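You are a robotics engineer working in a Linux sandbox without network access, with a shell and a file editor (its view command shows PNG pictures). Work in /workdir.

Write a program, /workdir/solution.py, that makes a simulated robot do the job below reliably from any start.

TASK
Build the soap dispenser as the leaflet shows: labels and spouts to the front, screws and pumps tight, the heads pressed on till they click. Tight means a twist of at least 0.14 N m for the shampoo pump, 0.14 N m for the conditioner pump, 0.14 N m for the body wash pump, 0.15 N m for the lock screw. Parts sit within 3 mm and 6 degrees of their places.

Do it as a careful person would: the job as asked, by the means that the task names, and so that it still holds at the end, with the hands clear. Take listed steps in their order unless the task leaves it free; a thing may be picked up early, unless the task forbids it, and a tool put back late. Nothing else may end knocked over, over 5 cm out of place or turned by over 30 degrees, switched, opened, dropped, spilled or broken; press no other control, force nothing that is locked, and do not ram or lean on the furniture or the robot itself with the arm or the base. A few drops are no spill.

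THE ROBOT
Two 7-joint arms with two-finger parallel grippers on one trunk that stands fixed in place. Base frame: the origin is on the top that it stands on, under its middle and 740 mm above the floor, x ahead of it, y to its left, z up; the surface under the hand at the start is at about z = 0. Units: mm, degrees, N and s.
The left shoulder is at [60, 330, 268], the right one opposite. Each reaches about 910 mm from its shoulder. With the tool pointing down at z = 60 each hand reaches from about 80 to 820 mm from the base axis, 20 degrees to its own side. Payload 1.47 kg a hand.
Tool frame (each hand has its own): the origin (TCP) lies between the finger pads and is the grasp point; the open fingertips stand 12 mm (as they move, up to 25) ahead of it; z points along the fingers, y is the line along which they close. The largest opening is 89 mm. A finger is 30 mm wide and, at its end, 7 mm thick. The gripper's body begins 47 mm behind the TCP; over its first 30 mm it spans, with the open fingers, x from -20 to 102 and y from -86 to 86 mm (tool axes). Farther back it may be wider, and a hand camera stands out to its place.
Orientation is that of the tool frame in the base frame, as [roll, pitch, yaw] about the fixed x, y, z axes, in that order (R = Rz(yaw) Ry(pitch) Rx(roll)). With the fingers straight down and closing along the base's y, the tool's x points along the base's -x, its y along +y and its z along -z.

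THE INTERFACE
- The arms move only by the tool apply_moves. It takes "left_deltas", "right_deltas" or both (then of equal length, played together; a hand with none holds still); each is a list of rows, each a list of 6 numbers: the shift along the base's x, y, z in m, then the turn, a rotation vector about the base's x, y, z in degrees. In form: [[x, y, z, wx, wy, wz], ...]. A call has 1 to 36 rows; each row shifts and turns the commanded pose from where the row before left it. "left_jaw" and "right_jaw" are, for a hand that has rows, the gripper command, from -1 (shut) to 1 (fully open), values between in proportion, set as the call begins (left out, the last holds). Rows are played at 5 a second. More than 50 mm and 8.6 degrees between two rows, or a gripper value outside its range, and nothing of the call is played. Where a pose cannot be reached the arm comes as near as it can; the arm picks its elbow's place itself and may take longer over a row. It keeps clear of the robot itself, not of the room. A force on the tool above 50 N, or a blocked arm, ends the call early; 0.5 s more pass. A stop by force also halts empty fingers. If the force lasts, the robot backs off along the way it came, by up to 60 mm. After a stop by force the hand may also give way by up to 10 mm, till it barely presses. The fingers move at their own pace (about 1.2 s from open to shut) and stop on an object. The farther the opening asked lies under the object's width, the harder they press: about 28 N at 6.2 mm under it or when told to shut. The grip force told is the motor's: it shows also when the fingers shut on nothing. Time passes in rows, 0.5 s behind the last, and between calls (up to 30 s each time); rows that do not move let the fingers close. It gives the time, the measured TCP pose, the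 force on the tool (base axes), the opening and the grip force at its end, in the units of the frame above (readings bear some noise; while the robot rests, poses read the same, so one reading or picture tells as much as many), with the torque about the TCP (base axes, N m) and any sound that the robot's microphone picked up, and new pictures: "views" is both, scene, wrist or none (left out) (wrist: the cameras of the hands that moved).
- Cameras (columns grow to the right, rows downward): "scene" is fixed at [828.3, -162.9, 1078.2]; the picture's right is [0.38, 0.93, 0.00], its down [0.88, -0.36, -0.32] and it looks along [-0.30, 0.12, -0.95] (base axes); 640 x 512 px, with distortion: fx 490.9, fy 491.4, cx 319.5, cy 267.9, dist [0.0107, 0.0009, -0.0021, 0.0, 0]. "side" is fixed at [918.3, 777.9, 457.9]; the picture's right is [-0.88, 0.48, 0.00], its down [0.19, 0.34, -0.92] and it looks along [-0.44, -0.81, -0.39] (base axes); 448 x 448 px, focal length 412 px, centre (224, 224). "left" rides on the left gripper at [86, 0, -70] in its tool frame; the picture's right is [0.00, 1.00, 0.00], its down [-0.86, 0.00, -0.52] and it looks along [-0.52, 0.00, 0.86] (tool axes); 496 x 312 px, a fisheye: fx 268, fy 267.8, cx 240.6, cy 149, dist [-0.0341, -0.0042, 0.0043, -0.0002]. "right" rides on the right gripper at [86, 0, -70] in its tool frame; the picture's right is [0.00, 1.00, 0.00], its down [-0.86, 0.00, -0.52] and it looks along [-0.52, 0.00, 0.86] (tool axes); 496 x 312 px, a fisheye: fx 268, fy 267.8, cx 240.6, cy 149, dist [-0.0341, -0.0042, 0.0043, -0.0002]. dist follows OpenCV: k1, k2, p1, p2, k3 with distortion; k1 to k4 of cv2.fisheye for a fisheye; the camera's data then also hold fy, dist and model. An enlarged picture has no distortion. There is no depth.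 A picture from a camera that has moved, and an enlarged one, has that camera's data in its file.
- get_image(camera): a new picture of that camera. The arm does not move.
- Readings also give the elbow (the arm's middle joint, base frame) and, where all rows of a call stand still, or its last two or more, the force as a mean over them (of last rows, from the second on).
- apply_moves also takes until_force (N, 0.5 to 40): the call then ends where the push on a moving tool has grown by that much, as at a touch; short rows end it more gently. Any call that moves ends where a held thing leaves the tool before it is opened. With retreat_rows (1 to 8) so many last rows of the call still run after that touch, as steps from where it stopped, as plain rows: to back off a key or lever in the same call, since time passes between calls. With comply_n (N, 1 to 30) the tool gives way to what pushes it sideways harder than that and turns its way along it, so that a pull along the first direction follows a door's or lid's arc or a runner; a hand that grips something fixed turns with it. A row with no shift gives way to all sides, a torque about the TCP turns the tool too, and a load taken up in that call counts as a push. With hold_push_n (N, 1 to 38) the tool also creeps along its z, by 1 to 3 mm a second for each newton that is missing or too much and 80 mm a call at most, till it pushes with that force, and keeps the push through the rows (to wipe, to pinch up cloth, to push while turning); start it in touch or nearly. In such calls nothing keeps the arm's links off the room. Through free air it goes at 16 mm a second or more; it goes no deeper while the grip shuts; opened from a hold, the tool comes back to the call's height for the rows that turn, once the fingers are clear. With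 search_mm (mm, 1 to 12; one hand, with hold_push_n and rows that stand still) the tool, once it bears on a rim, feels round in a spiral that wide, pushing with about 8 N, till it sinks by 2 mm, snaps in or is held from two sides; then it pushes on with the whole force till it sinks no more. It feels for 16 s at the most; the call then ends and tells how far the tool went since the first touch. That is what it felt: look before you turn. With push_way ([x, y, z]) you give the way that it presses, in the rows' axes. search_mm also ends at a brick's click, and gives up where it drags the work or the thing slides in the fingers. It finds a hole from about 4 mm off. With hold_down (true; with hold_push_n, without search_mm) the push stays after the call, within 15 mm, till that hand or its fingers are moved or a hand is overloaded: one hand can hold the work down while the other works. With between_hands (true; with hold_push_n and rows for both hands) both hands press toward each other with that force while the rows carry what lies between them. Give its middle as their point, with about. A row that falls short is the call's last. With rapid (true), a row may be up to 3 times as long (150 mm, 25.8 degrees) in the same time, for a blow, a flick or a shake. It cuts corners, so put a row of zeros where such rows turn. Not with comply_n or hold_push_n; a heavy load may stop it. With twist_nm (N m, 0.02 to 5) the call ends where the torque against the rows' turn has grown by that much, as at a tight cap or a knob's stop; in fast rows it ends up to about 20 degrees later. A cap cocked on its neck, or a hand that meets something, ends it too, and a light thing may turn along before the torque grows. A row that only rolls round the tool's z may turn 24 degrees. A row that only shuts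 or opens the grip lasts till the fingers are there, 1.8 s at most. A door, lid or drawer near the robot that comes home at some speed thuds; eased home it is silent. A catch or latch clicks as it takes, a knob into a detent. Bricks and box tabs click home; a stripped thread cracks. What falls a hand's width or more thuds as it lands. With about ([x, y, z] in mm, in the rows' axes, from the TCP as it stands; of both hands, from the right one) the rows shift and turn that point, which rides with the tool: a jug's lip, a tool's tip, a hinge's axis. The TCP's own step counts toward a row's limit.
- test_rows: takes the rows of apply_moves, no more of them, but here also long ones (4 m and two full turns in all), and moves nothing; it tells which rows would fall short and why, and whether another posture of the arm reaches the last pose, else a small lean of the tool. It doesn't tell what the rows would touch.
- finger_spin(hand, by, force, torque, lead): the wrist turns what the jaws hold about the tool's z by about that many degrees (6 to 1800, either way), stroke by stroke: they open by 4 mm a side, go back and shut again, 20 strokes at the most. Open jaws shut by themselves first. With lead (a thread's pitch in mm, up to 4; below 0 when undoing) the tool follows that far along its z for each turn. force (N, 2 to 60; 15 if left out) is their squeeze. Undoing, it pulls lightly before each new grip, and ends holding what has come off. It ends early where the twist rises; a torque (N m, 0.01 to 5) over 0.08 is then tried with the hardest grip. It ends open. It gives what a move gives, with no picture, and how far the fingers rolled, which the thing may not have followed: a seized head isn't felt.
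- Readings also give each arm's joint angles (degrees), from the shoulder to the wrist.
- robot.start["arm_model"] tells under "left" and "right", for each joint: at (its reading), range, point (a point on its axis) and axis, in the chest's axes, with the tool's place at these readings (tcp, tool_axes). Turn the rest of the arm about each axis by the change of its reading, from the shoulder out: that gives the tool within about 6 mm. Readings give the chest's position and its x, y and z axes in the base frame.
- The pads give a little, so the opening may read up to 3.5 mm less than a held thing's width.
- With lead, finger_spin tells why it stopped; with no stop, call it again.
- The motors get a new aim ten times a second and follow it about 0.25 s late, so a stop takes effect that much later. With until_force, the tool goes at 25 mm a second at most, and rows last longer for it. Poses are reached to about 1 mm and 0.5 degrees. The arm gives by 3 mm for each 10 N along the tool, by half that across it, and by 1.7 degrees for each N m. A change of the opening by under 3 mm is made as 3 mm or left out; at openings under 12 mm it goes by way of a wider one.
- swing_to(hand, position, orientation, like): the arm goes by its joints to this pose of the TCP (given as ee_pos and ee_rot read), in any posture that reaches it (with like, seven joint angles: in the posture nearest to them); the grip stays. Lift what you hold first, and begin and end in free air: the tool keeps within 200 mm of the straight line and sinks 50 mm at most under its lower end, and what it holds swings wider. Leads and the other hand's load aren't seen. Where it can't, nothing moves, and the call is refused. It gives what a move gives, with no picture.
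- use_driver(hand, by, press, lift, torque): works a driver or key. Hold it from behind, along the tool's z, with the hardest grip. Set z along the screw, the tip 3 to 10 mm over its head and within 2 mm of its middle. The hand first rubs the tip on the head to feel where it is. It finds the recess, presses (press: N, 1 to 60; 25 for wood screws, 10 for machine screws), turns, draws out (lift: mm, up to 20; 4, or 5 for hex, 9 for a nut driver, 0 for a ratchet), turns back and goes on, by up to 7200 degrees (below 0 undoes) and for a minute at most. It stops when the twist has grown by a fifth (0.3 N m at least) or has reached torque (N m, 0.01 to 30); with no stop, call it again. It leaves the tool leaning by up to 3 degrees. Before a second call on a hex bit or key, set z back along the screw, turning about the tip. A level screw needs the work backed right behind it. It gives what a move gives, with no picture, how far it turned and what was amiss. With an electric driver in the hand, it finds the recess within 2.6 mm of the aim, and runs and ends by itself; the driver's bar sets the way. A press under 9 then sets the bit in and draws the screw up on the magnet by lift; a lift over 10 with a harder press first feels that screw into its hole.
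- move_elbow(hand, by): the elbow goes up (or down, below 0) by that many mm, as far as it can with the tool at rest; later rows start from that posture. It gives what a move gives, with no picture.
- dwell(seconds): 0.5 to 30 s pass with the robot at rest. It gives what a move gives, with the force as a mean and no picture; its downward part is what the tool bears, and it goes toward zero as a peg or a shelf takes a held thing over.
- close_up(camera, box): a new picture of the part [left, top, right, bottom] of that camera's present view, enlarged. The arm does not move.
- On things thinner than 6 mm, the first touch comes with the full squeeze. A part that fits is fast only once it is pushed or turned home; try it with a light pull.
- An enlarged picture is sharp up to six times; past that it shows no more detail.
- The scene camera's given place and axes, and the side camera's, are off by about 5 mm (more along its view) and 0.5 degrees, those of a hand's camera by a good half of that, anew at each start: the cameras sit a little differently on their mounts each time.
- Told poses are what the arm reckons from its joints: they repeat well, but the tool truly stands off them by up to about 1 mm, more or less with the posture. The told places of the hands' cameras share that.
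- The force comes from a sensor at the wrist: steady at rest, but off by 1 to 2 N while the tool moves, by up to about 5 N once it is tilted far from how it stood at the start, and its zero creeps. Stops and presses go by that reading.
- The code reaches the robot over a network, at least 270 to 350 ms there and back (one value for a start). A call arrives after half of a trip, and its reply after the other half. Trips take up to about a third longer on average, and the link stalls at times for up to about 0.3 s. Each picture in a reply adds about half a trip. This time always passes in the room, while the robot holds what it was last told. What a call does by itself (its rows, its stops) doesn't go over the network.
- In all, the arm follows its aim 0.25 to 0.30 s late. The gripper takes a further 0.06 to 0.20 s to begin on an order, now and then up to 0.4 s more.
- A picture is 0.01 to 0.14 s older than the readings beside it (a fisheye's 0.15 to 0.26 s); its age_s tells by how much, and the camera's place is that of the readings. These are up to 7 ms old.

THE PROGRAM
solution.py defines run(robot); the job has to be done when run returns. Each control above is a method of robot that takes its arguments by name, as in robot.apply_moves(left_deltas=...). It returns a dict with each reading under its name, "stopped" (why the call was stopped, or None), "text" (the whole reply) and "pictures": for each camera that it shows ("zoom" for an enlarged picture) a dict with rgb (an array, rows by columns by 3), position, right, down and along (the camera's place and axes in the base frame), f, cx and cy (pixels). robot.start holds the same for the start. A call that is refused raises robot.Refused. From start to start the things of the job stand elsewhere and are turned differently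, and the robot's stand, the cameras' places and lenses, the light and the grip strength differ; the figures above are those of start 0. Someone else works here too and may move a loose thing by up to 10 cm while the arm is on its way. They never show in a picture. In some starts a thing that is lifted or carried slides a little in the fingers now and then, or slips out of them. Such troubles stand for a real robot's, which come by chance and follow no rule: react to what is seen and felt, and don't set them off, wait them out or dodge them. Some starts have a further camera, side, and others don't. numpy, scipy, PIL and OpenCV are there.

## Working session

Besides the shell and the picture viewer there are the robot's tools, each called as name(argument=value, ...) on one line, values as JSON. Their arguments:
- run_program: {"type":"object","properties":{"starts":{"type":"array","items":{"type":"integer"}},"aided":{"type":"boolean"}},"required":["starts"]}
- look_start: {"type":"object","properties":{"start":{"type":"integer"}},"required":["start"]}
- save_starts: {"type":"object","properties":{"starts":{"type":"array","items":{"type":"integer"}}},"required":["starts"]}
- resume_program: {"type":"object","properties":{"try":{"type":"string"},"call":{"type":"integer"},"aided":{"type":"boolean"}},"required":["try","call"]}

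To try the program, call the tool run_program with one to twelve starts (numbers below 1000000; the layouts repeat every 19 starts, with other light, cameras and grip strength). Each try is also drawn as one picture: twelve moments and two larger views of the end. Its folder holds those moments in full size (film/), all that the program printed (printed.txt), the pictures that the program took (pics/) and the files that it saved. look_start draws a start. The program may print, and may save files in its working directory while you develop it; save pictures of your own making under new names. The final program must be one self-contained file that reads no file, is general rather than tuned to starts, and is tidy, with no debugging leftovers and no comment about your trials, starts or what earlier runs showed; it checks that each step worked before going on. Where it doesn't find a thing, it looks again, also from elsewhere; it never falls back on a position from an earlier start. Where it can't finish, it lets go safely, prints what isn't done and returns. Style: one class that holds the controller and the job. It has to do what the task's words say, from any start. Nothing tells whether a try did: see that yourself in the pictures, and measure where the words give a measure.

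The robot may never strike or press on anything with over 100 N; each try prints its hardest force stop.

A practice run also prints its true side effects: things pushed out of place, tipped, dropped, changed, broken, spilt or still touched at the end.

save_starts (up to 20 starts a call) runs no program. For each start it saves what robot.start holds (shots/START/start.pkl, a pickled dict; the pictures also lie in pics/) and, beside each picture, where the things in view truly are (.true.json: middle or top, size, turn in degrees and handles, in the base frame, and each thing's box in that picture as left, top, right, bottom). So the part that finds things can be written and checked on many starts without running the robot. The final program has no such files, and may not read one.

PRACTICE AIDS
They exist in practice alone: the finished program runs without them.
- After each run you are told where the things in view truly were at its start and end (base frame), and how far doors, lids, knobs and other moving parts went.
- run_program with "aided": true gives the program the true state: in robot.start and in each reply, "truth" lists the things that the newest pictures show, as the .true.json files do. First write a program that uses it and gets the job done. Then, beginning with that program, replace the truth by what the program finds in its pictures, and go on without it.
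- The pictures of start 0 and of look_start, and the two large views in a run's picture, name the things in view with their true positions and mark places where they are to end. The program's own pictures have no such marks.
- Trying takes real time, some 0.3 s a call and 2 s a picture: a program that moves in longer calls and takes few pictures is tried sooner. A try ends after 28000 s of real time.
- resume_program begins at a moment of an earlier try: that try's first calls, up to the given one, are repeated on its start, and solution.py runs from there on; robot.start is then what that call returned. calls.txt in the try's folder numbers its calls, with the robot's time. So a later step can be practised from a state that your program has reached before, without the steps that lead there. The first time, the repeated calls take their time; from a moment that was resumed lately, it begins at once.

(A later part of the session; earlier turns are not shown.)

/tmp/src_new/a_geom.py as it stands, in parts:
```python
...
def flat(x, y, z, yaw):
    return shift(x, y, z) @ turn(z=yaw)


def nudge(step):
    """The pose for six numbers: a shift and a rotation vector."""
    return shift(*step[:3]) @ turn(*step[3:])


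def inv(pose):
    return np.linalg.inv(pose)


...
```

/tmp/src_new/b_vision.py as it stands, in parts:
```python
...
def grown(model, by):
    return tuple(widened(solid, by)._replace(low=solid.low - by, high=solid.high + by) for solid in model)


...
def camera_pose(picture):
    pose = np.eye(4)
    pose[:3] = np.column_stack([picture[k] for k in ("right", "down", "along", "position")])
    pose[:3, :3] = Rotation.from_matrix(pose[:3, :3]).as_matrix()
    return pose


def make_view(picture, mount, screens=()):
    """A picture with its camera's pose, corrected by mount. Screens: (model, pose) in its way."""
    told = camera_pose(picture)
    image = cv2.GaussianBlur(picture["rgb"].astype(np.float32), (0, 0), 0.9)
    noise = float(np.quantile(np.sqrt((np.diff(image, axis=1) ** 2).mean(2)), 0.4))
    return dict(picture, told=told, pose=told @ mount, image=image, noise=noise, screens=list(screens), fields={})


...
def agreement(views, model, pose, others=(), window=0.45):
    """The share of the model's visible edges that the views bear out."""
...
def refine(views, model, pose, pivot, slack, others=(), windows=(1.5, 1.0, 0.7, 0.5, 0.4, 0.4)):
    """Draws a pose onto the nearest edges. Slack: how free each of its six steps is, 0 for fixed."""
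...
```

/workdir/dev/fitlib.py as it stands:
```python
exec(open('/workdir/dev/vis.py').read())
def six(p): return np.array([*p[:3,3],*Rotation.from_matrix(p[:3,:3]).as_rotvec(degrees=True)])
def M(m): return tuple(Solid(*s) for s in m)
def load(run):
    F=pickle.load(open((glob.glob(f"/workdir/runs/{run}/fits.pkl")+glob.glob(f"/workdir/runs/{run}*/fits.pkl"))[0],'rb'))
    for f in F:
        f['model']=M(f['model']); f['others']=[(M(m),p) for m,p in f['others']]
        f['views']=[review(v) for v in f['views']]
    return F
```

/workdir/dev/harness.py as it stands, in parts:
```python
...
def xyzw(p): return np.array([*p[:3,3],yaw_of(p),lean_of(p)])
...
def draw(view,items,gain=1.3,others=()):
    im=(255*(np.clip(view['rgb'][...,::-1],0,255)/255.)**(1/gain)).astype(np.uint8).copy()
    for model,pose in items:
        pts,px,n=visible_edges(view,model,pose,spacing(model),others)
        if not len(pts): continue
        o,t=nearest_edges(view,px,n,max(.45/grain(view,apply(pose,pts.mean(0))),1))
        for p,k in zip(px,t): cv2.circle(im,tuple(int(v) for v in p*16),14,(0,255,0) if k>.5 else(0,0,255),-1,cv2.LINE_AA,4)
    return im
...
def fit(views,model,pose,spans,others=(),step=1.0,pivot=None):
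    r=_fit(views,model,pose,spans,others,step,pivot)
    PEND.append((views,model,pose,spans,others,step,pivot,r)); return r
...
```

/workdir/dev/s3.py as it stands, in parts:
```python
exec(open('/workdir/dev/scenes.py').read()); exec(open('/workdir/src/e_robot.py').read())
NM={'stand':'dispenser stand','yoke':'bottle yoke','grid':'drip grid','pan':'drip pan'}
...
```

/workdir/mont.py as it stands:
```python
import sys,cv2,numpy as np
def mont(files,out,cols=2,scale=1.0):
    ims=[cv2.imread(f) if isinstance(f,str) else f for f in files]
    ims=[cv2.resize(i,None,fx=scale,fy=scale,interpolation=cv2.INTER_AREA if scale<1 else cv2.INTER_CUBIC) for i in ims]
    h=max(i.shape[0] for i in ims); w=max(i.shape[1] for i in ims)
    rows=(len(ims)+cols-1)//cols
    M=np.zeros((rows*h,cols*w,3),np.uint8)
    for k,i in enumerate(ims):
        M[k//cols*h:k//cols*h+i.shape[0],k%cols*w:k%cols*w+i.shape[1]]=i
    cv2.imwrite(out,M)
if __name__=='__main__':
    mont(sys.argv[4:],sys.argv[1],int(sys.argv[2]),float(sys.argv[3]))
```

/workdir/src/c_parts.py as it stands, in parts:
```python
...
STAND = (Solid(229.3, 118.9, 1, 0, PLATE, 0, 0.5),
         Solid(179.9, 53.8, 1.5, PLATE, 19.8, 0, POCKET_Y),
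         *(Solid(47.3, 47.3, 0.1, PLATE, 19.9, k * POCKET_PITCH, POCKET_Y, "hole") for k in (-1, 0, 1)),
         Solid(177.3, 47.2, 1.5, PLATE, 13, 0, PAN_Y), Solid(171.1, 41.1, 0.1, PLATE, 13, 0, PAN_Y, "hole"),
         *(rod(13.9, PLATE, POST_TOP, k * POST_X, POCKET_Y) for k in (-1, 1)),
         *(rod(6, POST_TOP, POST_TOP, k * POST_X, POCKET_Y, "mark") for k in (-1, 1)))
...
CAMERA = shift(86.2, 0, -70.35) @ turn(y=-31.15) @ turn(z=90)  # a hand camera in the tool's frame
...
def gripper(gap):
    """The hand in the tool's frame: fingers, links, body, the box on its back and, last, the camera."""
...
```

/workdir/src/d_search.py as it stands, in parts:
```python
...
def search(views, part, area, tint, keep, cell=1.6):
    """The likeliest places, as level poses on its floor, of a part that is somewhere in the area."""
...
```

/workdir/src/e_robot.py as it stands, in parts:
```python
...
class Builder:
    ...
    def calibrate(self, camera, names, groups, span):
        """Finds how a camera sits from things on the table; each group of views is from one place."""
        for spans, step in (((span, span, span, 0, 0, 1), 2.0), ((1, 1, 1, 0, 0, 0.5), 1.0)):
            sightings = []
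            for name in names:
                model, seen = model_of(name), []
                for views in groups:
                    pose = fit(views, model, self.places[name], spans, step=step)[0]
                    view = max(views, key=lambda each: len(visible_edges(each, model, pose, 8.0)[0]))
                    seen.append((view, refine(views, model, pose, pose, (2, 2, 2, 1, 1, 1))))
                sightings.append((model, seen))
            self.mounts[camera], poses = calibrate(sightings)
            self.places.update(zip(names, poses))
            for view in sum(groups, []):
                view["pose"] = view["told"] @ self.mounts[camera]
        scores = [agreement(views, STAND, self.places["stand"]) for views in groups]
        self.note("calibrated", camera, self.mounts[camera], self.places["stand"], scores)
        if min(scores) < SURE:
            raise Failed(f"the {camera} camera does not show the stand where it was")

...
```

View /tmp/m.jpg

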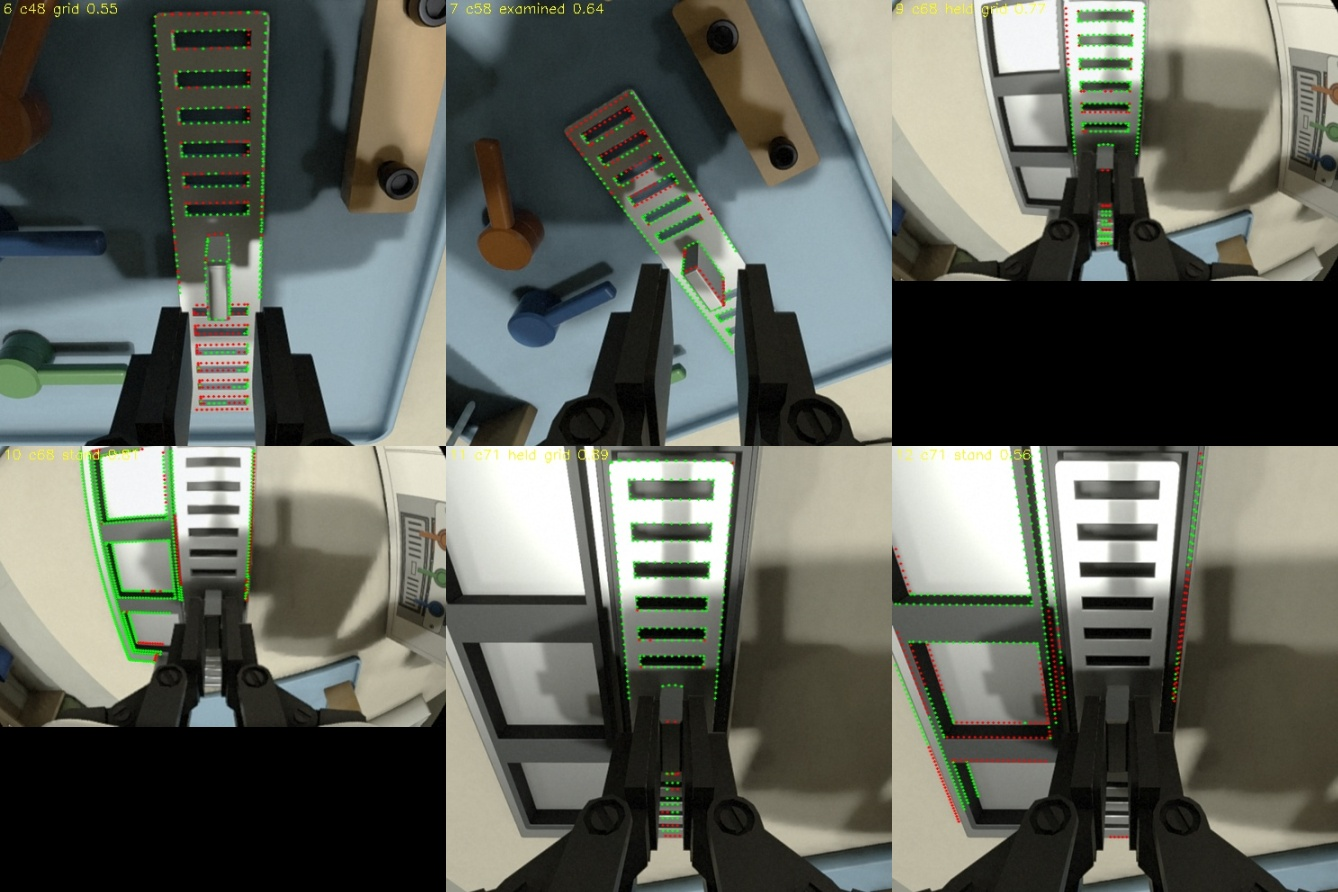

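```bash
cd /workdir && cat src/b_vision.py
```

```text
# ---------------------------------------------------------------- solid models

# An upright prism with a rounded rectangle as its outline. Its kind is "body", "hole" or
# "mark" (an outline on a top).
Solid = namedtuple("Solid", "width depth radius low high x y kind", defaults=(0.0, 0.0, "body"))


def rod(diameter, low, high, x=0.0, y=0.0, kind="body"):
    return Solid(diameter, diameter, diameter / 2, low, high, x, y, kind)


@lru_cache(maxsize=None)
def outline(solid, step):
    """Points round a solid's outline, about step apart, and their outward normals."""
    points, normals = [], []
    half = np.array([solid.width, solid.depth]) / 2 - solid.radius
    corners = half * np.array([[1, 1], [-1, 1], [-1, -1], [1, -1]])
    for k in range(4):
        count = max(1, round(solid.radius * math.pi / 2 / step))
        angles = (k + (np.arange(count) + 0.5) / count) * math.pi / 2
        arc = np.stack([np.cos(angles), np.sin(angles)], 1)
        points.append(corners[k] + solid.radius * arc)
        normals.append(arc)
        side = corners[(k + 1) % 4] - corners[k]
        count = round(np.linalg.norm(side) / step)
        points.append(corners[k] + np.outer((np.arange(count) + 0.5) / max(count, 1), side))
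        facing = np.array([math.cos((k + 1) * math.pi / 2), math.sin((k + 1) * math.pi / 2)])
        points[-1] = points[-1] + solid.radius * facing
        normals.append(np.tile(facing, (count, 1)))
    return np.vstack(points) + [solid.x, solid.y], np.vstack(normals)


@lru_cache(maxsize=None)
def surface(model):
    """Points all over a model."""
    points = []
    for solid in model:
        if solid.kind == "body":
            rim, middle = outline(solid, 4.0)[0], np.array([solid.x, solid.y])
            rings = [(rim, z) for z in np.linspace(solid.low, solid.high, math.ceil((solid.high - solid.low) / 12) + 1)]
            rings += [(middle + share * (rim[::2] - middle), z) for share in (0.3, 0.65) for z in (solid.low, solid.high)]
            points += [np.column_stack([ring, np.full(len(ring), z)]) for ring, z in rings]
    return np.vstack(points)


def extent(solid, directions):
    """How far a solid's outline extends along each of these level directions."""
    half = np.array([solid.width, solid.depth]) / 2 - solid.radius
    return np.abs(directions) @ half + solid.radius + directions @ [solid.x, solid.y]


def widened(solid, by):
    return solid._replace(width=solid.width + 2 * by, depth=solid.depth + 2 * by, radius=max(solid.radius + by, 0.1))


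def grown(model, by):
    return tuple(widened(solid, by)._replace(low=solid.low - by, high=solid.high + by) for solid in model)


MAP = (1800, 3200)  # cells of half a mm, from the base forward and to both sides


def cells(points):
    return np.round(2 * points[:, :2] + [0, MAP[1] / 2]).astype(np.int32)


def relief(things, margin):
    """A map of how high the things (models and poses) reach, each widened by a margin."""
    blocks = []
    for model, pose in things:
        for solid in model:
            solid = widened(solid, margin if solid.kind == "body" else -margin)
            if solid.kind != "mark" and min(solid.width, solid.depth) > 1:
                rim = outline(solid, 2.0)[0]
                points = apply(pose, np.vstack([np.insert(rim, 2, z, 1) for z in (solid.low, solid.high)]))
                low, high = points[:, 2].min(), points[:, 2].max()
                blocks.append((high, high if solid.kind == "body" else low, cv2.convexHull(cells(points)[:, ::-1])))
    heights = np.zeros(MAP, np.float32)
    for _, level, hull in sorted(blocks, key=lambda block: block[0]):
        cv2.fillConvexPoly(heights, hull, level)
    return heights


def ground(heights, points):
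    """The heights of a relief under points."""
    return heights[tuple(np.clip(cells(points), 0, np.array(MAP) - 1).T)]


def headroom(heights, points):
    return points[:, 2] - ground(heights, points)


COMPASS = np.array([[math.cos(k * math.pi / 8), math.sin(k * math.pi / 8)] for k in range(16)])
FACES = np.vstack([np.column_stack([COMPASS, np.zeros(16)]), [[0, 0, 1], [0, 0, -1]]])


@lru_cache(maxsize=None)
def reaches(solid):
    """How far a solid extends toward each of the faces."""
    return np.append(extent(solid, COMPASS), [solid.high, -solid.low])


def hidden(model, points, eye):
    """Which points the model's solids hide from the eye (all in the model's frame)."""
    start, rate = points @ FACES.T, (eye - points) @ FACES.T
    nearest = np.minimum(start.min(0, initial=np.inf), FACES @ eye)
    model = [solid for solid in model if (nearest < reaches(solid) + 0.25).all()]
    rate = np.where(np.abs(rate) < 1e-9, 1e-9, rate)

    def passage(solid, growth):
        cross = (reaches(solid) + growth - start) / rate
        return np.where(rate < 0, cross, 0).max(1, initial=0), np.where(rate > 0, cross, 1).min(1, initial=1)

    holes = [passage(solid, 0.25) for solid in model if solid.kind == "hole"]
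    result = np.zeros(len(points), bool)
    for solid in model:
        if solid.kind == "body":
            enter, leave = passage(solid, -0.35)
            result |= np.all([enter < leave, *((first > enter) | (last < leave) for first, last in holes)], 0)
    return result


def contour(model, eye, step):
    """Points on the model's edges, their tangents, and whether the eye sees them."""
    points, tangents = [], []
    for solid in model:
        rim, normals = outline(solid, step)
        for z in {solid.high, solid.low}:
            points.append(np.column_stack([rim, np.full(len(rim), z)]))
            tangents.append(np.column_stack([-normals[:, 1], normals[:, 0], np.zeros(len(rim))]))
        if solid.kind == "body" and solid.high - solid.low > 5:
            angles = np.radians(np.arange(0.5, 360))
            round_ = np.stack([np.cos(angles), np.sin(angles)], 1)
            facing = round_ @ eye[:2] - extent(solid, round_) > 0
            half = np.array([solid.width, solid.depth]) / 2 - solid.radius
            count = round((solid.high - solid.low) / step)
            heights = solid.low + (np.arange(count) + 0.5) / max(count, 1) * (solid.high - solid.low)
            for normal in round_[facing != np.roll(facing, 1)]:
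                foot = np.sign(normal) * half + solid.radius * normal + [solid.x, solid.y]
                points.append(np.column_stack([np.tile(foot, (count, 1)), heights]))
                tangents.append(np.tile([0.0, 0.0, 1.0], (count, 1)))
    points = np.vstack(points)
    return points, np.vstack(tangents), ~hidden(model, points, eye)


# ---------------------------------------------------------------- pictures

def camera_pose(picture):
    pose = np.eye(4)
    pose[:3] = np.column_stack([picture[k] for k in ("right", "down", "along", "position")])
    pose[:3, :3] = Rotation.from_matrix(pose[:3, :3]).as_matrix()
    return pose


def make_view(picture, mount, screens=()):
    """A picture with its camera's pose, corrected by mount. Screens: (model, pose) in its way."""
    told = camera_pose(picture)
    image = cv2.GaussianBlur(picture["rgb"].astype(np.float32), (0, 0), 0.9)
    noise = float(np.quantile(np.sqrt((np.diff(image, axis=1) ** 2).mean(2)), 0.4))
    return dict(picture, told=told, pose=told @ mount, image=image, noise=noise, screens=list(screens), fields={})


def shrunk(picture, factor):
    """An enlarged picture with fewer pixels, and so with less noise."""
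    if factor >= 1:
        return picture
    rgb = cv2.resize(picture["rgb"].astype(np.float32), None, fx=factor, fy=factor, interpolation=cv2.INTER_AREA)
    return dict(picture, rgb=rgb, f=picture["f"] * factor, fy=picture.get("fy", picture["f"]) * factor,
                **{key: (picture[key] + 0.5) * factor - 0.5 for key in ("cx", "cy")})


def project(view, points, pose=None):
    local = apply(inv(view["pose"] if pose is None else pose), points)
    x, y, z = local[..., 0], local[..., 1], local[..., 2]
    if view.get("model") == "fisheye":
        radius = np.hypot(x, y) + 1e-9
        angle = np.arctan2(radius, z)
        scale = angle * np.polyval(np.append(view["dist"][::-1], 1), angle ** 2) / radius
        x, y = x * scale, y * scale
    else:
        x, y = x / np.maximum(z, 1e-3), y / np.maximum(z, 1e-3)
        if view.get("model") == "radial":
            k1, k2, p1, p2, k3 = view["dist"]
            r2 = x * x + y * y
            gain = 1 + r2 * (k1 + r2 * (k2 + r2 * k3))
            x, y = (x * gain + 2 * p1 * x * y + p2 * (r2 + 2 * x * x),
                    y * gain + 2 * p2 * x * y + p1 * (r2 + 2 * y * y))
    return np.stack([view["cx"] + view["f"] * x, view["cy"] + view.get("fy", view["f"]) * y], -1)


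def sample(image, pixels):
    pixels = np.asarray(pixels, np.float32)
    grid = pixels.reshape(len(pixels), -1, 2)
    values = cv2.remap(image, grid, None, cv2.INTER_LINEAR, borderMode=cv2.BORDER_REPLICATE)
    return values.reshape(pixels.shape[:-1] + image.shape[2:])


def in_sight(view, points, others=()):
    pixels = project(view, points)
    seen = ((pixels > 3) & (pixels < np.array(view["image"].shape[1::-1]) - 4)).all(-1)
    for model, pose in view["screens"] + list(others):
        back = inv(pose)
        seen[seen] = ~hidden(model, apply(back, points[seen]), apply(back, view["pose"][:3, 3]))
    return seen


def grain(view, point):
    """The size of a pixel at a point, in mm."""
    return 0.1 / max(np.linalg.norm(np.diff(project(view, [point, point + 0.1 * view["pose"][:3, 0]]), axis=0)), 1e-3)


def visible_edges(view, model, pose, step, others=()):
    """The model's edge points that a view shows, with their pixels and normals in the picture."""
    points, tangents, seen = contour(model, apply(inv(pose), view["pose"][:3, 3]), step)
    seen[seen] = in_sight(view, apply(pose, points[seen]), others)
    points, tangents = points[seen], tangents[seen]
    pixels = project(view, apply(pose, points))
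    along = project(view, apply(pose, points + 0.1 * tangents)) - pixels
    along /= np.linalg.norm(along, axis=1, keepdims=True) + 1e-9
    return points, pixels, along[:, ::-1] * [1, -1]


def edge_field(image, blur):
    """Thin edges as a blurred field of doubled normal angles: about 1 long on a clear edge."""
    light = np.log(image + 14.0)
    gx, gy = (cv2.Sobel(light, cv2.CV_32F, dx, 1 - dx, scale=0.125) for dx in (1, 0))
    xx, yy, xy = (gx * gx).mean(2), (gy * gy).mean(2), (gx * gy).mean(2)
    power = xx + yy
    angle = 0.5 * np.arctan2(2 * xy, xx - yy)
    rows, columns = np.indices(power.shape, np.float32)
    ridge = np.ones(power.shape, bool)
    for way in (1, -1):
        ridge &= power >= cv2.remap(power, columns + way * np.cos(angle), rows + way * np.sin(angle), cv2.INTER_LINEAR)
    field = np.dstack([xx - yy, 2 * xy]) * (ridge / (power + 0.02 ** 2))[..., None]
    field = cv2.GaussianBlur(field.astype(np.float32), (0, 0), blur) * (2.5 * blur)
    return field / np.maximum(np.linalg.norm(field, axis=2, keepdims=True), 1)


def doubled(normals):
    return np.stack([normals[..., 0] ** 2 - normals[..., 1] ** 2, 2 * normals[..., 0] * normals[..., 1]], -1)


def nearest_edges(view, pixels, normals, window):
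    """For each pixel the offset along its normal to the best edge within window, and its trust."""
    offsets = np.arange(-math.ceil(window) - 2, math.ceil(window) + 2.1, 0.5)
    line = pixels[:, None] + offsets[None, :, None] * normals[:, None]
    sideways = normals[:, None, ::-1] * [1.2, -1.2]
    profile = sum(sample(view["image"], line + k * sideways) for k in (-1, 0, 1)) / 3
    slope = np.sqrt(((profile[:, 2:] - profile[:, :-2]) ** 2).mean(2))
    faint = 0.02 * (profile[:, 2:-2].mean(2) + 14.0) + view["noise"]
    peak = (slope[:, 1:-1] >= slope[:, 2:]) & (slope[:, 1:-1] > slope[:, :-2])
    trust = peak * slope[:, 1:-1] ** 2 / (slope[:, 1:-1] ** 2 + faint ** 2)
    best = np.argmax(trust * np.exp(-(offsets[2:-2] / window) ** 2), axis=1)
    index = np.arange(len(best))
    before, at, after = (slope[index, best + k] for k in range(3))
    found = offsets[2:-2][best] + 0.25 * np.clip((after - before) / (2 * at - before - after + 1e-6), -1, 1)
    return found, trust[index, best] * (np.abs(found) <= window)


def stepped(pose, pivot, step):
    """A pose after a step (a shift and a rotation vector) in the pivot's frame."""
    return pivot @ nudge(step) @ inv(pivot) @ pose


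def motion(view, points, pose, pivot):
    """How the pixels of model points move with six small steps of the model."""
    base = project(view, apply(pose, points))
    after = [project(view, apply(stepped(pose, pivot, step), points)) for step in 0.01 * np.eye(6)]
    return (np.stack(after, -1) - base[..., None]) / 0.01


def spacing(model):
    """A step between edge points that suits the model's size."""
    size = max(max(s.width, s.depth, s.high - s.low) for s in model)
    return float(np.clip(size / 50, 0.6, 2.5))


def edge_terms(view, model, pose, pivot, window, others):
    """Linear equations (rows, offsets, weights) that draw a model onto the edges of one view."""
    points, pixels, normals = visible_edges(view, model, pose, spacing(model), others)
    if len(points) < 5:
        return np.zeros((0, 6)), np.zeros(0), np.zeros(0)
    size = grain(view, apply(pose, points.mean(0)))
    window = max(window / size, 1.5)
    offsets, trust = nearest_edges(view, pixels, normals, window)
    rows = np.einsum("ni,nij->nj", normals, motion(view, points, pose, pivot))
    return rows, offsets, trust / (1 + (offsets / (0.4 * window)) ** 2)


def agreement(views, model, pose, others=(), window=0.45):
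    """The share of the model's visible edges that the views bear out."""
    trusts = [np.zeros(5)]
    for view in views:
        points, pixels, normals = visible_edges(view, model, pose, spacing(model), others)
        if len(points):
            near = max(window / grain(view, apply(pose, points.mean(0))), 1.0)
            trusts.append(nearest_edges(view, pixels, normals, near)[1])
    return float(np.concatenate(trusts).mean())


def refine(views, model, pose, pivot, slack, others=(), windows=(1.5, 1.0, 0.7, 0.5, 0.4, 0.4)):
    """Draws a pose onto the nearest edges. Slack: how free each of its six steps is, 0 for fixed."""
    slack = np.asarray(slack, float)
    total = np.zeros(6)
    for window in windows:
        terms = [edge_terms(view, model, pose, pivot, window, others) for view in views]
        rows, offsets, weights = (np.concatenate(part) for part in zip(*terms))
        rows = rows * slack
        normal = rows.T @ (rows * 0.2 * weights[:, None]) + np.eye(6)
        step = np.linalg.solve(normal, rows.T @ (0.2 * weights * offsets) - total)
        total += step
        pose = stepped(pose, pivot, step * slack)
    return pose


def scan(views, model, pose, pivot, spans, step, others):
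    """Tries a lattice of small steps (spans: six half widths) from a pose; gives the best three."""
    lever = np.abs(apply(inv(pivot) @ pose, surface(model))).max()
    pitches = np.array([step] * 3 + [math.degrees(1.5 * step / lever)] * 3)
    axes = [pitch * np.arange(-count, count + 1) for pitch, count in zip(pitches, np.floor(spans / pitches + 0.3))]
    lattice = np.stack(np.meshgrid(*axes, indexing="ij"), -1).reshape(-1, 6).astype(np.float32)
    scores = np.zeros(len(lattice))
    for view in views:
        points, pixels, normals = visible_edges(view, model, pose, spacing(model), others)
        if len(points) < 5:
            continue
        every = slice(None, None, 1 + len(points) // 250)
        blur = round(max(0.6 * step / grain(view, apply(pose, points.mean(0))), 1.0), 1)
        if blur not in view["fields"]:
            view["fields"][blur] = edge_field(view["image"], blur)
        moves = motion(view, points[every], pose, pivot).astype(np.float32)
        for first in range(0, len(lattice), 4000):
            tried = pixels[every] + np.tensordot(lattice[first:first + 4000], moves, (1, 2))
            values = sample(view["fields"][blur], tried) * doubled(normals[every])
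            scores[first:first + 4000] += np.maximum(values.sum(2), 0).sum(1) * every.step
    poses = []
    while len(poses) < 3 and scores.max() >= 0:
        best = lattice[np.argmax(scores)]
        poses.append(stepped(pose, pivot, best))
        scores[(np.abs(lattice - best) <= 2.5 * pitches).all(1)] = -1
    return poses


def fit(views, model, pose, spans, others=(), step=1.0, pivot=None):
    """The pose near this one that suits the views best, and their agreement with it.

    The spans bound the six steps, which are taken about the pivot or else in a level frame.
    """
    pivot = flat(*pose[:3, 3], yaw_of(pose)) if pivot is None else pivot
    poses = [refine(views, model, start, pivot, spans, others, (1.2 * step, 0.8 * step, 0.6, 0.4, 0.4))
             for start in scan(views, model, pose, pivot, spans, step, others)]
    return best_of((each, agreement(views, model, each, others)) for each in poses)


def best_of(fits):
    return max(fits, key=lambda each: each[1])


def calibrate(sightings):
    """Finds a camera's mount, and the level poses of things that stand on the table.

    A sighting is a model and a list of views, each with the model's pose as that view shows it.
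    """
    marks = [(index, view, visible_edges(view, model, pose, 8.0)[0], pose)
             for index, (model, seen) in enumerate(sightings) for view, pose in seen]

    def unpack(values):
        return nudge(values[:6]), [flat(x, y, 0, yaw) for x, y, yaw in values[6:].reshape(-1, 3)]

    def errors(values):
        mount, poses = unpack(values)
        offsets = [(project(view, apply(poses[index], points), view["told"] @ mount)
                    - project(view, apply(pose, points))).ravel() / math.sqrt(len(points))
                   for index, view, points, pose in marks]
        return np.concatenate([*offsets, values[:6] * [0.03, 0.03, 0.02, 0.3, 0.3, 0.3]])

    starts = [(*seen[0][1][:2, 3], yaw_of(seen[0][1])) for _, seen in sightings]
    return unpack(least_squares(errors, np.append(np.zeros(6), starts)).x)
```

```bash
cd /workdir; cat dev/vis.py | head -30; grep -h "\] mount " runs/021_start188/log.txt | cut -c1-170; ls runs/021_start188/pics | grep png | head -16 | tr '\n' ' '; cat runs/021_start188/pics/012_zoom.json | tr -d ' \n' | cut -c1-400
```

```text
import sys,pickle,glob,time; sys.path.insert(0,'/workdir')
from mont import mont
for f in sorted(glob.glob('/workdir/src/[a-d]_*.py')): exec(compile(open(f).read(),f,'exec'))
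np.set_printoptions(suppress=True,precision=2,linewidth=160)
def draw(view,items,gain=1.3,scale=1,others=()):
    im=(255*(np.clip(view['rgb'][...,::-1],0,255)/255.)**(1/gain)).astype(np.uint8).copy()
    if scale!=1: im=cv2.resize(im,None,fx=scale,fy=scale,interpolation=cv2.INTER_CUBIC)
    for model,pose in items:
        pts,px,n=visible_edges(view,model,pose,spacing(model),others)
        if not len(pts): continue
        o,t=nearest_edges(view,px,n,max(.45/grain(view,apply(pose,pts.mean(0))),1))
        for p,k in zip(px,t): cv2.circle(im,tuple(int(v) for v in((p+.5)*scale-.5)*16),14,(0,255,0) if k>.5 else(0,0,255),-1,cv2.LINE_AA,4)
    return im
def xyzw(p): return np.array([*p[:3,3],yaw_of(p),lean_of(p)])
def dims(groups,build,par,free,windows=(1,.7,.5,.4,.4,.3,.3),slack=(3,3,0,0,0,2)):
    """groups: list of [views,pose]; fits named dims + poses"""
    par=dict(par); slack=np.array(slack,float)
    for w in windows:
        A=[];b=[];W=[]; m=build(**par); st=spacing(m); n=len(free)+6*len(groups)
        for gi,(views,pose) in enumerate(groups):
            for v in views:
                eye=apply(inv(pose),v['pose'][:3,3]); P,T,s=contour(m,eye,st); s[s]=in_sight(v,apply(pose,P[s]))
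                pts,px,nn=visible_edges(v,m,pose,st)
                if len(pts)<5: continue
                win=max(w/grain(v,apply(pose,pts.mean(0))),1.5); o,t=nearest_edges(v,px,nn,win)
                R=np.zeros((len(pts),n)); R[:,len(free)+6*gi:len(free)+6*gi+6]=np.einsum('ni,nij->nj',nn,motion(v,pts,pose,pose))*slack
                for k,f in enumerate(free):
                    for e in(1e-4,-1e-4):
                        P2=contour(build(**{**par,f:par[f]+e}),eye,st)[0]
                        if len(P2)==len(P) and np.abs(P2-P).max()<.01: R[:,k]=((project(v,apply(pose,P2[s]))-px)*nn).sum(1)/e; break
[6 307] mount scene [-0.    0.14  2.65  0.01 -0.16  0.02] stand [ 545.26   83.18    0.   -111.12    0.  ] [0.91]
[16 462] mount left [ 1.27  4.64  1.33 -0.4   0.12 -0.14] stand [ 537.77   77.69    0.   -110.85    0.  ] [0.57 0.53 0.65 0.73]
[27 612] mount right [-0.61 -0.22  8.08 -0.17  0.06  0.37] stand [ 537.98   76.7     0.   -111.53    0.  ] [0.73 0.78 0.78 0.79]
000_left.png 000_right.png 000_scene.png 000_side.png 006_zoom.png 007_zoom.png 008_zoom.png 012_zoom.png 016_zoom.png 019_left.png 021_zoom.png 027_zoom.png 030_zoom.png 032_zoom.png 036_zoom.png 039_zoom.png {"position":[445.2,5.4,244.1],"right":[-0.6136,0.7896,-0.0077],"down":[0.6724,0.5276,0.519],"along":[0.4139,0.3133,-0.8548],"f":329.5,"cx":303.2,"cy":247.8,"age_s":0.166}
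```

```bash
cd /workdir && cat > /tmp/cal.py <<'EOF'
exec(open('/workdir/dev/fitlib.py').read())
import json,re,os
from PIL import Image
def pic(path):
    j=json.load(open(path[:-4]+'.json')); j['rgb']=np.array(Image.open(path).convert('RGB'))
    for k in('position','right','down','along'): j[k]=np.array(j[k],float)
    if 'dist' in j: j['dist']=np.array(j['dist'])
    return j
def calviews(run):
    P=sorted(p for p in glob.glob(f'/workdir/runs/{run}/pics/*.png') if not os.path.basename(p).startswith('000'))
    log=open(f'/workdir/runs/{run}/log.txt').read()
    m=re.findall(r'\] mount (\w+) \[([^\]]*)\] stand \[([^\]]*)\] \[([^\]]*)\]',log)
    f=lambda s:np.array(s.split(),float)
    out={}
    for k,hand in enumerate(('left','right')):
        vs=[]
        for p in P[3+4*k:7+4*k]:
            j=pic(p); tool=camera_pose(j)@inv(CAMERA)
            vs.append(make_view(j,np.eye(4),[(grown(gripper(89)[:-2],1.2),tool)]))
        s=f(m[k][2]); out[hand]=dict(views=vs,start=flat(s[0],s[1],0,s[3]),mount=f(m[k+1][1]),stand=f(m[k+1][2]),scores=f(m[k+1][3]))
    return out
if __name__=='__main__':
    C=calviews('021_start188'); ims=[]
    for hand in C:
        c=C[hand]; s=c['stand']; S=flat(s[0],s[1],0,s[3])
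        for v in c['views']:
            v['pose']=v['told']@nudge(c['mount'])
            p,sc=fit([v],STAND,S,(3,3,3,0,0,1),step=1.0); p2=refine([v],STAND,p,p,(2,2,2,1,1,1))
            print(hand,v['rgb'].shape,round(v['f']),v.get('model'),round(agreement([v],STAND,S),2),six(inv(S)@p),round(sc,2),six(inv(S)@p2),round(agreement([v],STAND,p2),2))
            ims.append(draw(v,[(STAND,S)]))
    mont(ims[:4],'/tmp/m.jpg',2,1.2)
EOF
OMP_NUM_THREADS=1 python3 /tmp/cal.py
```

```text
left (496, 496, 3) 330 None 0.57 [ 2.17 -0.79  1.88  0.    0.    0.07] 0.87 [ 2.25 -0.88  2.14 -0.05 -0.1   0.05] 0.87
left (496, 496, 3) 456 None 0.52 [ 2.3   0.9   2.03  0.    0.   -0.03] 0.82 [ 2.32  0.83  1.95 -0.23 -0.11  0.03] 0.82
left (312, 496, 3) 268 fisheye 0.64 [-0.05  1.17  1.29  0.    0.    0.06] 0.72 [-0.1   1.24  1.42  0.05  0.07  0.03] 0.72
left (496, 496, 3) 369 None 0.73 [-0.45 -0.53  2.07  0.    0.   -0.01] 0.83 [-0.59 -0.59  2.36 -0.11  0.18  0.01] 0.83
right (496, 496, 3) 376 None 0.73 [ 0.15  0.07  0.41  0.    0.   -0.02] 0.74 [ 0.21  0.06  0.5  -0.15 -0.11  0.02] 0.74
right (496, 496, 3) 373 None 0.78 [ 0.02 -0.12 -0.18  0.    0.    0.07] 0.77 [ 0.01 -0.16 -0.08 -0.11  0.07  0.06] 0.77
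right (496, 496, 3) 334 None 0.78 [ 0.07  0.09 -0.59  0.    0.   -0.05] 0.78 [-0.11  0.08 -0.34  0.04  0.19 -0.03] 0.81
right (496, 496, 3) 377 None 0.79 [ 0.03  0.04  0.12  0.    0.   -0.01] 0.8 [0.06 0.   0.24 0.11 0.09 0.02] 0.8
```

```bash
cd /workdir && cat > /tmp/cal2.py <<'EOF'
exec(open('/tmp/cal.py').read().split("if __name__")[0])
import sys
def cal(views,stand,rounds,verbose=False):
    for v in views: v['pose']=v['told']
    stand=fit(views,STAND,stand,(24,24,0,0,0,3),step=3.0)[0]
    for spans,step in rounds:
        seen=[]
        for v in views:
            p,sc=fit([v],STAND,stand,spans,step=step); seen.append((v,refine([v],STAND,p,p,(2,2,2,1,1,1))))
            if verbose: print('   ',six(inv(stand)@seen[-1][1]),round(sc,2))
        mount,(stand,)=calibrate([(STAND,seen)])
        for v in views: v['pose']=v['told']@mount
        if verbose: print(six(mount),xyzw(stand))
    return mount,stand,np.array([agreement([v],STAND,stand) for v in views])
old=(((8,8,8,0,0,1),2.),((1,1,1,0,0,.5),1.))
new=(((8,8,8,0,0,1),2.),((4,4,4,0,0,.5),1.),((2,2,2,0,0,.5),1.))
if sys.argv[1]=='one':
    c=calviews('021_start188')['left']; t=time.time(); print(cal(c['views'],c['start'],new,True)[2],time.time()-t)
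else:
  runs=sorted(os.path.basename(os.path.dirname(p)) for p in glob.glob('/workdir/runs/0[12]*/log.txt'))
  for run in runs[int(sys.argv[1])::2]:
    try: C=calviews(run)
    except Exception as e: continue
    for hand,c in C.items():
        try: m,s,sc=cal(c['views'],c['start'],new)
        except Exception as e: print(run,hand,'x'); continue
        d=six(m)-c['mount']
        print(run,hand,'old',c['scores'],'new',sc,'dmount',d[:3],'CHANGED' if np.abs(d[:3]).max()>1 else '',flush=True)
EOF
export OMP_NUM_THREADS=1; python3 /tmp/cal2.py one; ls runs | grep -c "^0[12]"; (timeout 400 python3 /tmp/cal2.py 0 > /tmp/c0.txt & timeout 400 python3 /tmp/cal2.py 1 > /tmp/c1.txt; wait); cat /tmp/c0.txt /tmp/c1.txt | wc -l; grep -h CHANGED /tmp/c0.txt /tmp/c1.txt
```

```text
    [ 8.91  1.61  0.2  -0.02 -0.    0.27] 0.57
    [ 6.74  8.48 -8.14 -0.04  0.19 -0.26] 0.52
    [ 0.52  9.75 -0.78  0.34  0.31  0.13] 0.72
    [-0.51 -0.13  0.16 -0.25  0.53  0.09] 0.82
[-1.23  4.29  0.31 -0.36  0.62 -0.97] [ 538.26   78.59    0.   -109.86    0.  ]
    [ 4.48 -1.05  2.74 -0.06 -0.15  0.03] 0.88
    [ 3.86  1.85  2.54 -0.2  -0.14  0.01] 0.82
    [0.08 1.81 1.99 0.08 0.1  0.01] 0.72
    [-0.33 -1.36  2.94 -0.12  0.21 -0.02] 0.83
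[ 1.8   4.64  3.79 -0.47 -0.01 -0.14] [ 537.39   76.79    0.   -110.88    0.  ]
    [-0.02  0.02  0.19  0.07 -0.1   0.02] 0.87
    [ 0.08 -0.16 -0.04 -0.2   0.01 -0.01] 0.82
    [-0.27 -0.06 -0.55 -0.06  0.12 -0.  ] 0.72
    [-0.06 -0.15  0.43 -0.19  0.09 -0.03] 0.83
[ 1.81  4.59  3.81 -0.48 -0.01 -0.15] [ 537.4    76.79    0.   -110.87    0.  ]
[0.86 0.81 0.71 0.84] 9.264394044876099
102
75
013_start41 right old [0.47 0.39 0.48 0.5 ] new [0.7  0.61 0.47 0.46] dmount [-0.17  1.07 -0.09] CHANGED
```

```bash
cd /workdir && cat /tmp/c0.txt /tmp/c1.txt | awk '{print}' | python3 -c "
import sys,re
L=[]
for l in sys.stdin:
    m=re.search(r'new \[([^\]]*)\]',l)
    if m: L.append((min(map(float,m[1].split())),l.strip()))
for x in sorted(L)[:5]: print(x[1])
"
cat >> /tmp/cal2.py <<'EOF'
EOF
cat > /tmp/cal3.py <<'EOF'
import sys; sys.argv=['','none']
exec(open('/tmp/cal2.py').read().split("if sys.argv[1]")[0])
new=(((13,13,9,0,0,1),2.),((4,4,4,0,0,.5),1.),((2,2,2,0,0,.5),1.))
for run,h in(('021_start188','left'),('013_start41','right')):
    c=calviews(run)[h]; t=time.time(); print(cal(c['views'],c['start'],new,True)[2],time.time()-t)
mont([draw(v,[(STAND,cal(c['views'],c['start'],new)[1])]) for v in c['views']],'/tmp/m.jpg',4,.8)
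EOF
OMP_NUM_THREADS=1 python3 /tmp/cal3.py
```

```text
013_start41 right old [0.47 0.39 0.48 0.5 ] new [0.7  0.61 0.47 0.46] dmount [-0.17  1.07 -0.09] CHANGED
015_start82 left old [0.64 0.79 0.59 0.89] new [0.64 0.79 0.59 0.89] dmount [-0.   -0.    0.01]
013_start47 right old [0.69 0.78 0.64 0.81] new [0.69 0.78 0.63 0.82] dmount [-0.03 -0.1   0.06]
015_start94 right old [0.79 0.76 0.7  0.63] new [0.78 0.76 0.7  0.63] dmount [ 0.01 -0.02  0.02]
013_start56 right old [0.82 0.82 0.76 0.66] new [0.82 0.82 0.76 0.65] dmount [ 0.01 -0.02  0.01]
    [14.2   1.68  0.05 -0.2  -0.44  0.14] 0.86
    [11.39 11.01 -0.17  0.04 -0.38  0.12] 0.8
    [ 0.52  9.75 -0.78  0.34  0.31  0.13] 0.71
    [-0.51 -0.13  0.16 -0.25  0.53  0.09] 0.81
[ 1.81  4.73  3.76 -0.45 -0.01 -0.15] [ 537.4    76.78    0.   -110.87    0.  ]
    [-0.01  0.01  0.22  0.07 -0.12  0.02] 0.87
    [ 0.1  -0.14  0.01 -0.19 -0.   -0.01] 0.82
    [-0.28 -0.06 -0.51 -0.05  0.13 -0.  ] 0.72
    [-0.08 -0.17  0.48 -0.19  0.11 -0.03] 0.83
[ 1.81  4.6   3.81 -0.48 -0.01 -0.15] [ 537.4    76.79    0.   -110.87    0.  ]
    [-0.02  0.02  0.17  0.07 -0.1   0.02] 0.87
    [ 0.08 -0.17 -0.05 -0.2   0.02 -0.01] 0.82
    [-0.27 -0.07 -0.56 -0.06  0.12 -0.  ] 0.72
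    [-0.05 -0.15  0.42 -0.19  0.08 -0.03] 0.83
[ 1.81  4.59  3.81 -0.48 -0.01 -0.15] [ 537.4    76.79    0.   -110.87    0.  ]
[0.86 0.81 0.71 0.84] 10.46267819404602
    [-2.36 -2.24 -1.43 -0.13  0.03 -0.6 ] 0.41
    [-1.84 -4.27 -7.84  0.    0.05 -0.17] 0.38
    [ 4.21 -2.67 -5.    0.65  0.44 -1.47] 0.52
    [ 3.68  2.54 -4.62  0.06  0.04 -0.5 ] 0.39
[-3.13  0.5  -4.37 -0.22 -0.14  0.01] [449.54  68.94   0.    10.79   0.  ]
    [-0.34 -1.84  0.7   0.39 -0.01 -0.58] 0.48
    [-0.42 -1.67 -0.94  0.07  0.34 -0.42] 0.46
    [-0.06 -0.05 -0.49  0.54  0.59 -0.96] 0.53
    [-0.32 -0.63  0.49  0.41  0.1  -0.44] 0.49
[-2.52  1.34 -4.27 -0.11 -0.31 -0.07] [449.6   67.73   0.    10.31   0.  ]
    [-0.38  1.23  0.62 -0.09 -0.25 -1.35] 0.8
    [-0.29  1.56  0.11  0.13  0.11 -1.27] 0.61
    [-0.27  2.17  0.13  0.01  0.18 -1.39] 0.69
    [-0.02  0.54  0.33  0.24  0.12 -0.2 ] 0.5
[-1.14  0.94 -4.2  -0.15 -0.54  0.01] [449.23  68.75   0.     9.26   0.  ]
[0.75 0.7  0.48 0.5 ] 9.815442323684692
```

```bash
cd /workdir && sed -i 's/^new=.*/new=(((13,13,9,0,0,3),2.),((4,4,4,0,0,1.5),1.),((2,2,2,0,0,.5),1.))/' /tmp/cal2.py /tmp/cal3.py && export OMP_NUM_THREADS=1 && python3 /tmp/cal3.py | tail -7; (timeout 900 python3 /tmp/cal2.py 0 > /tmp/c0.txt 2>&1 &) ; python3 - <<'EOF'
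import re
s=open('/workdir/src/e_robot.py').read()
s=s.replace('''for spans, step in (((span, span, span, 0, 0, 1), 2.0), ((1, 1, 1, 0, 0, 0.5), 1.0)):''','''for spans, step in (((13, 13, 9, 0, 0, 3), 2.0), ((4, 4, 4, 0, 0, 1.5), 1.0), ((2, 2, 2, 0, 0, 0.5), 1.0)):''')
open('/tmp/e_try.py','w').write(s)
EOF
./lq.sh 021 180 0 9999 150 | grep -n "FAILED\|STEP the orange flask\|STEP the green flask" | head; ./lq.sh 021 187 0 9999 150 | grep "FAILED\|STEP tight\|STEP the green head" | head
```

```text
[-3.46  1.75 -3.56 -0.03 -0.16 -0.01] [449.01  69.35   0.     9.01   0.  ]
    [ 0.01 -0.11  0.03 -0.19 -0.12 -0.04] 0.82
    [ 0.01 -0.09 -0.04 -0.01 -0.09  0.02] 0.8
    [-0.24  0.16 -0.45  0.05  0.01 -0.09] 0.69
    [-0.14  0.05  0.75 -0.16  0.13 -0.02] 0.73
[-3.46  1.75 -3.56 -0.03 -0.16 -0.01] [449.01  69.35   0.     9.01   0.  ]
[0.82 0.81 0.69 0.75] 11.37991714477539
127:78 STEP the orange flask t250
148:91 FAILED the orange flask the orange flask slipped out of the fingers
176:104 FAILED the orange flask the orange flask is not where it should be
202:115 FAILED the orange flask the orange flask is not where it should be
207:119 STEP the green flask t419
284:159 STEP the orange flask t526
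378 STEP tightening the screws t993
467 FAILED tightening the screws the key does not turn the second screw tight
652 STEP the green head t1810
658 FAILED the green head the green head is not where it should be
```

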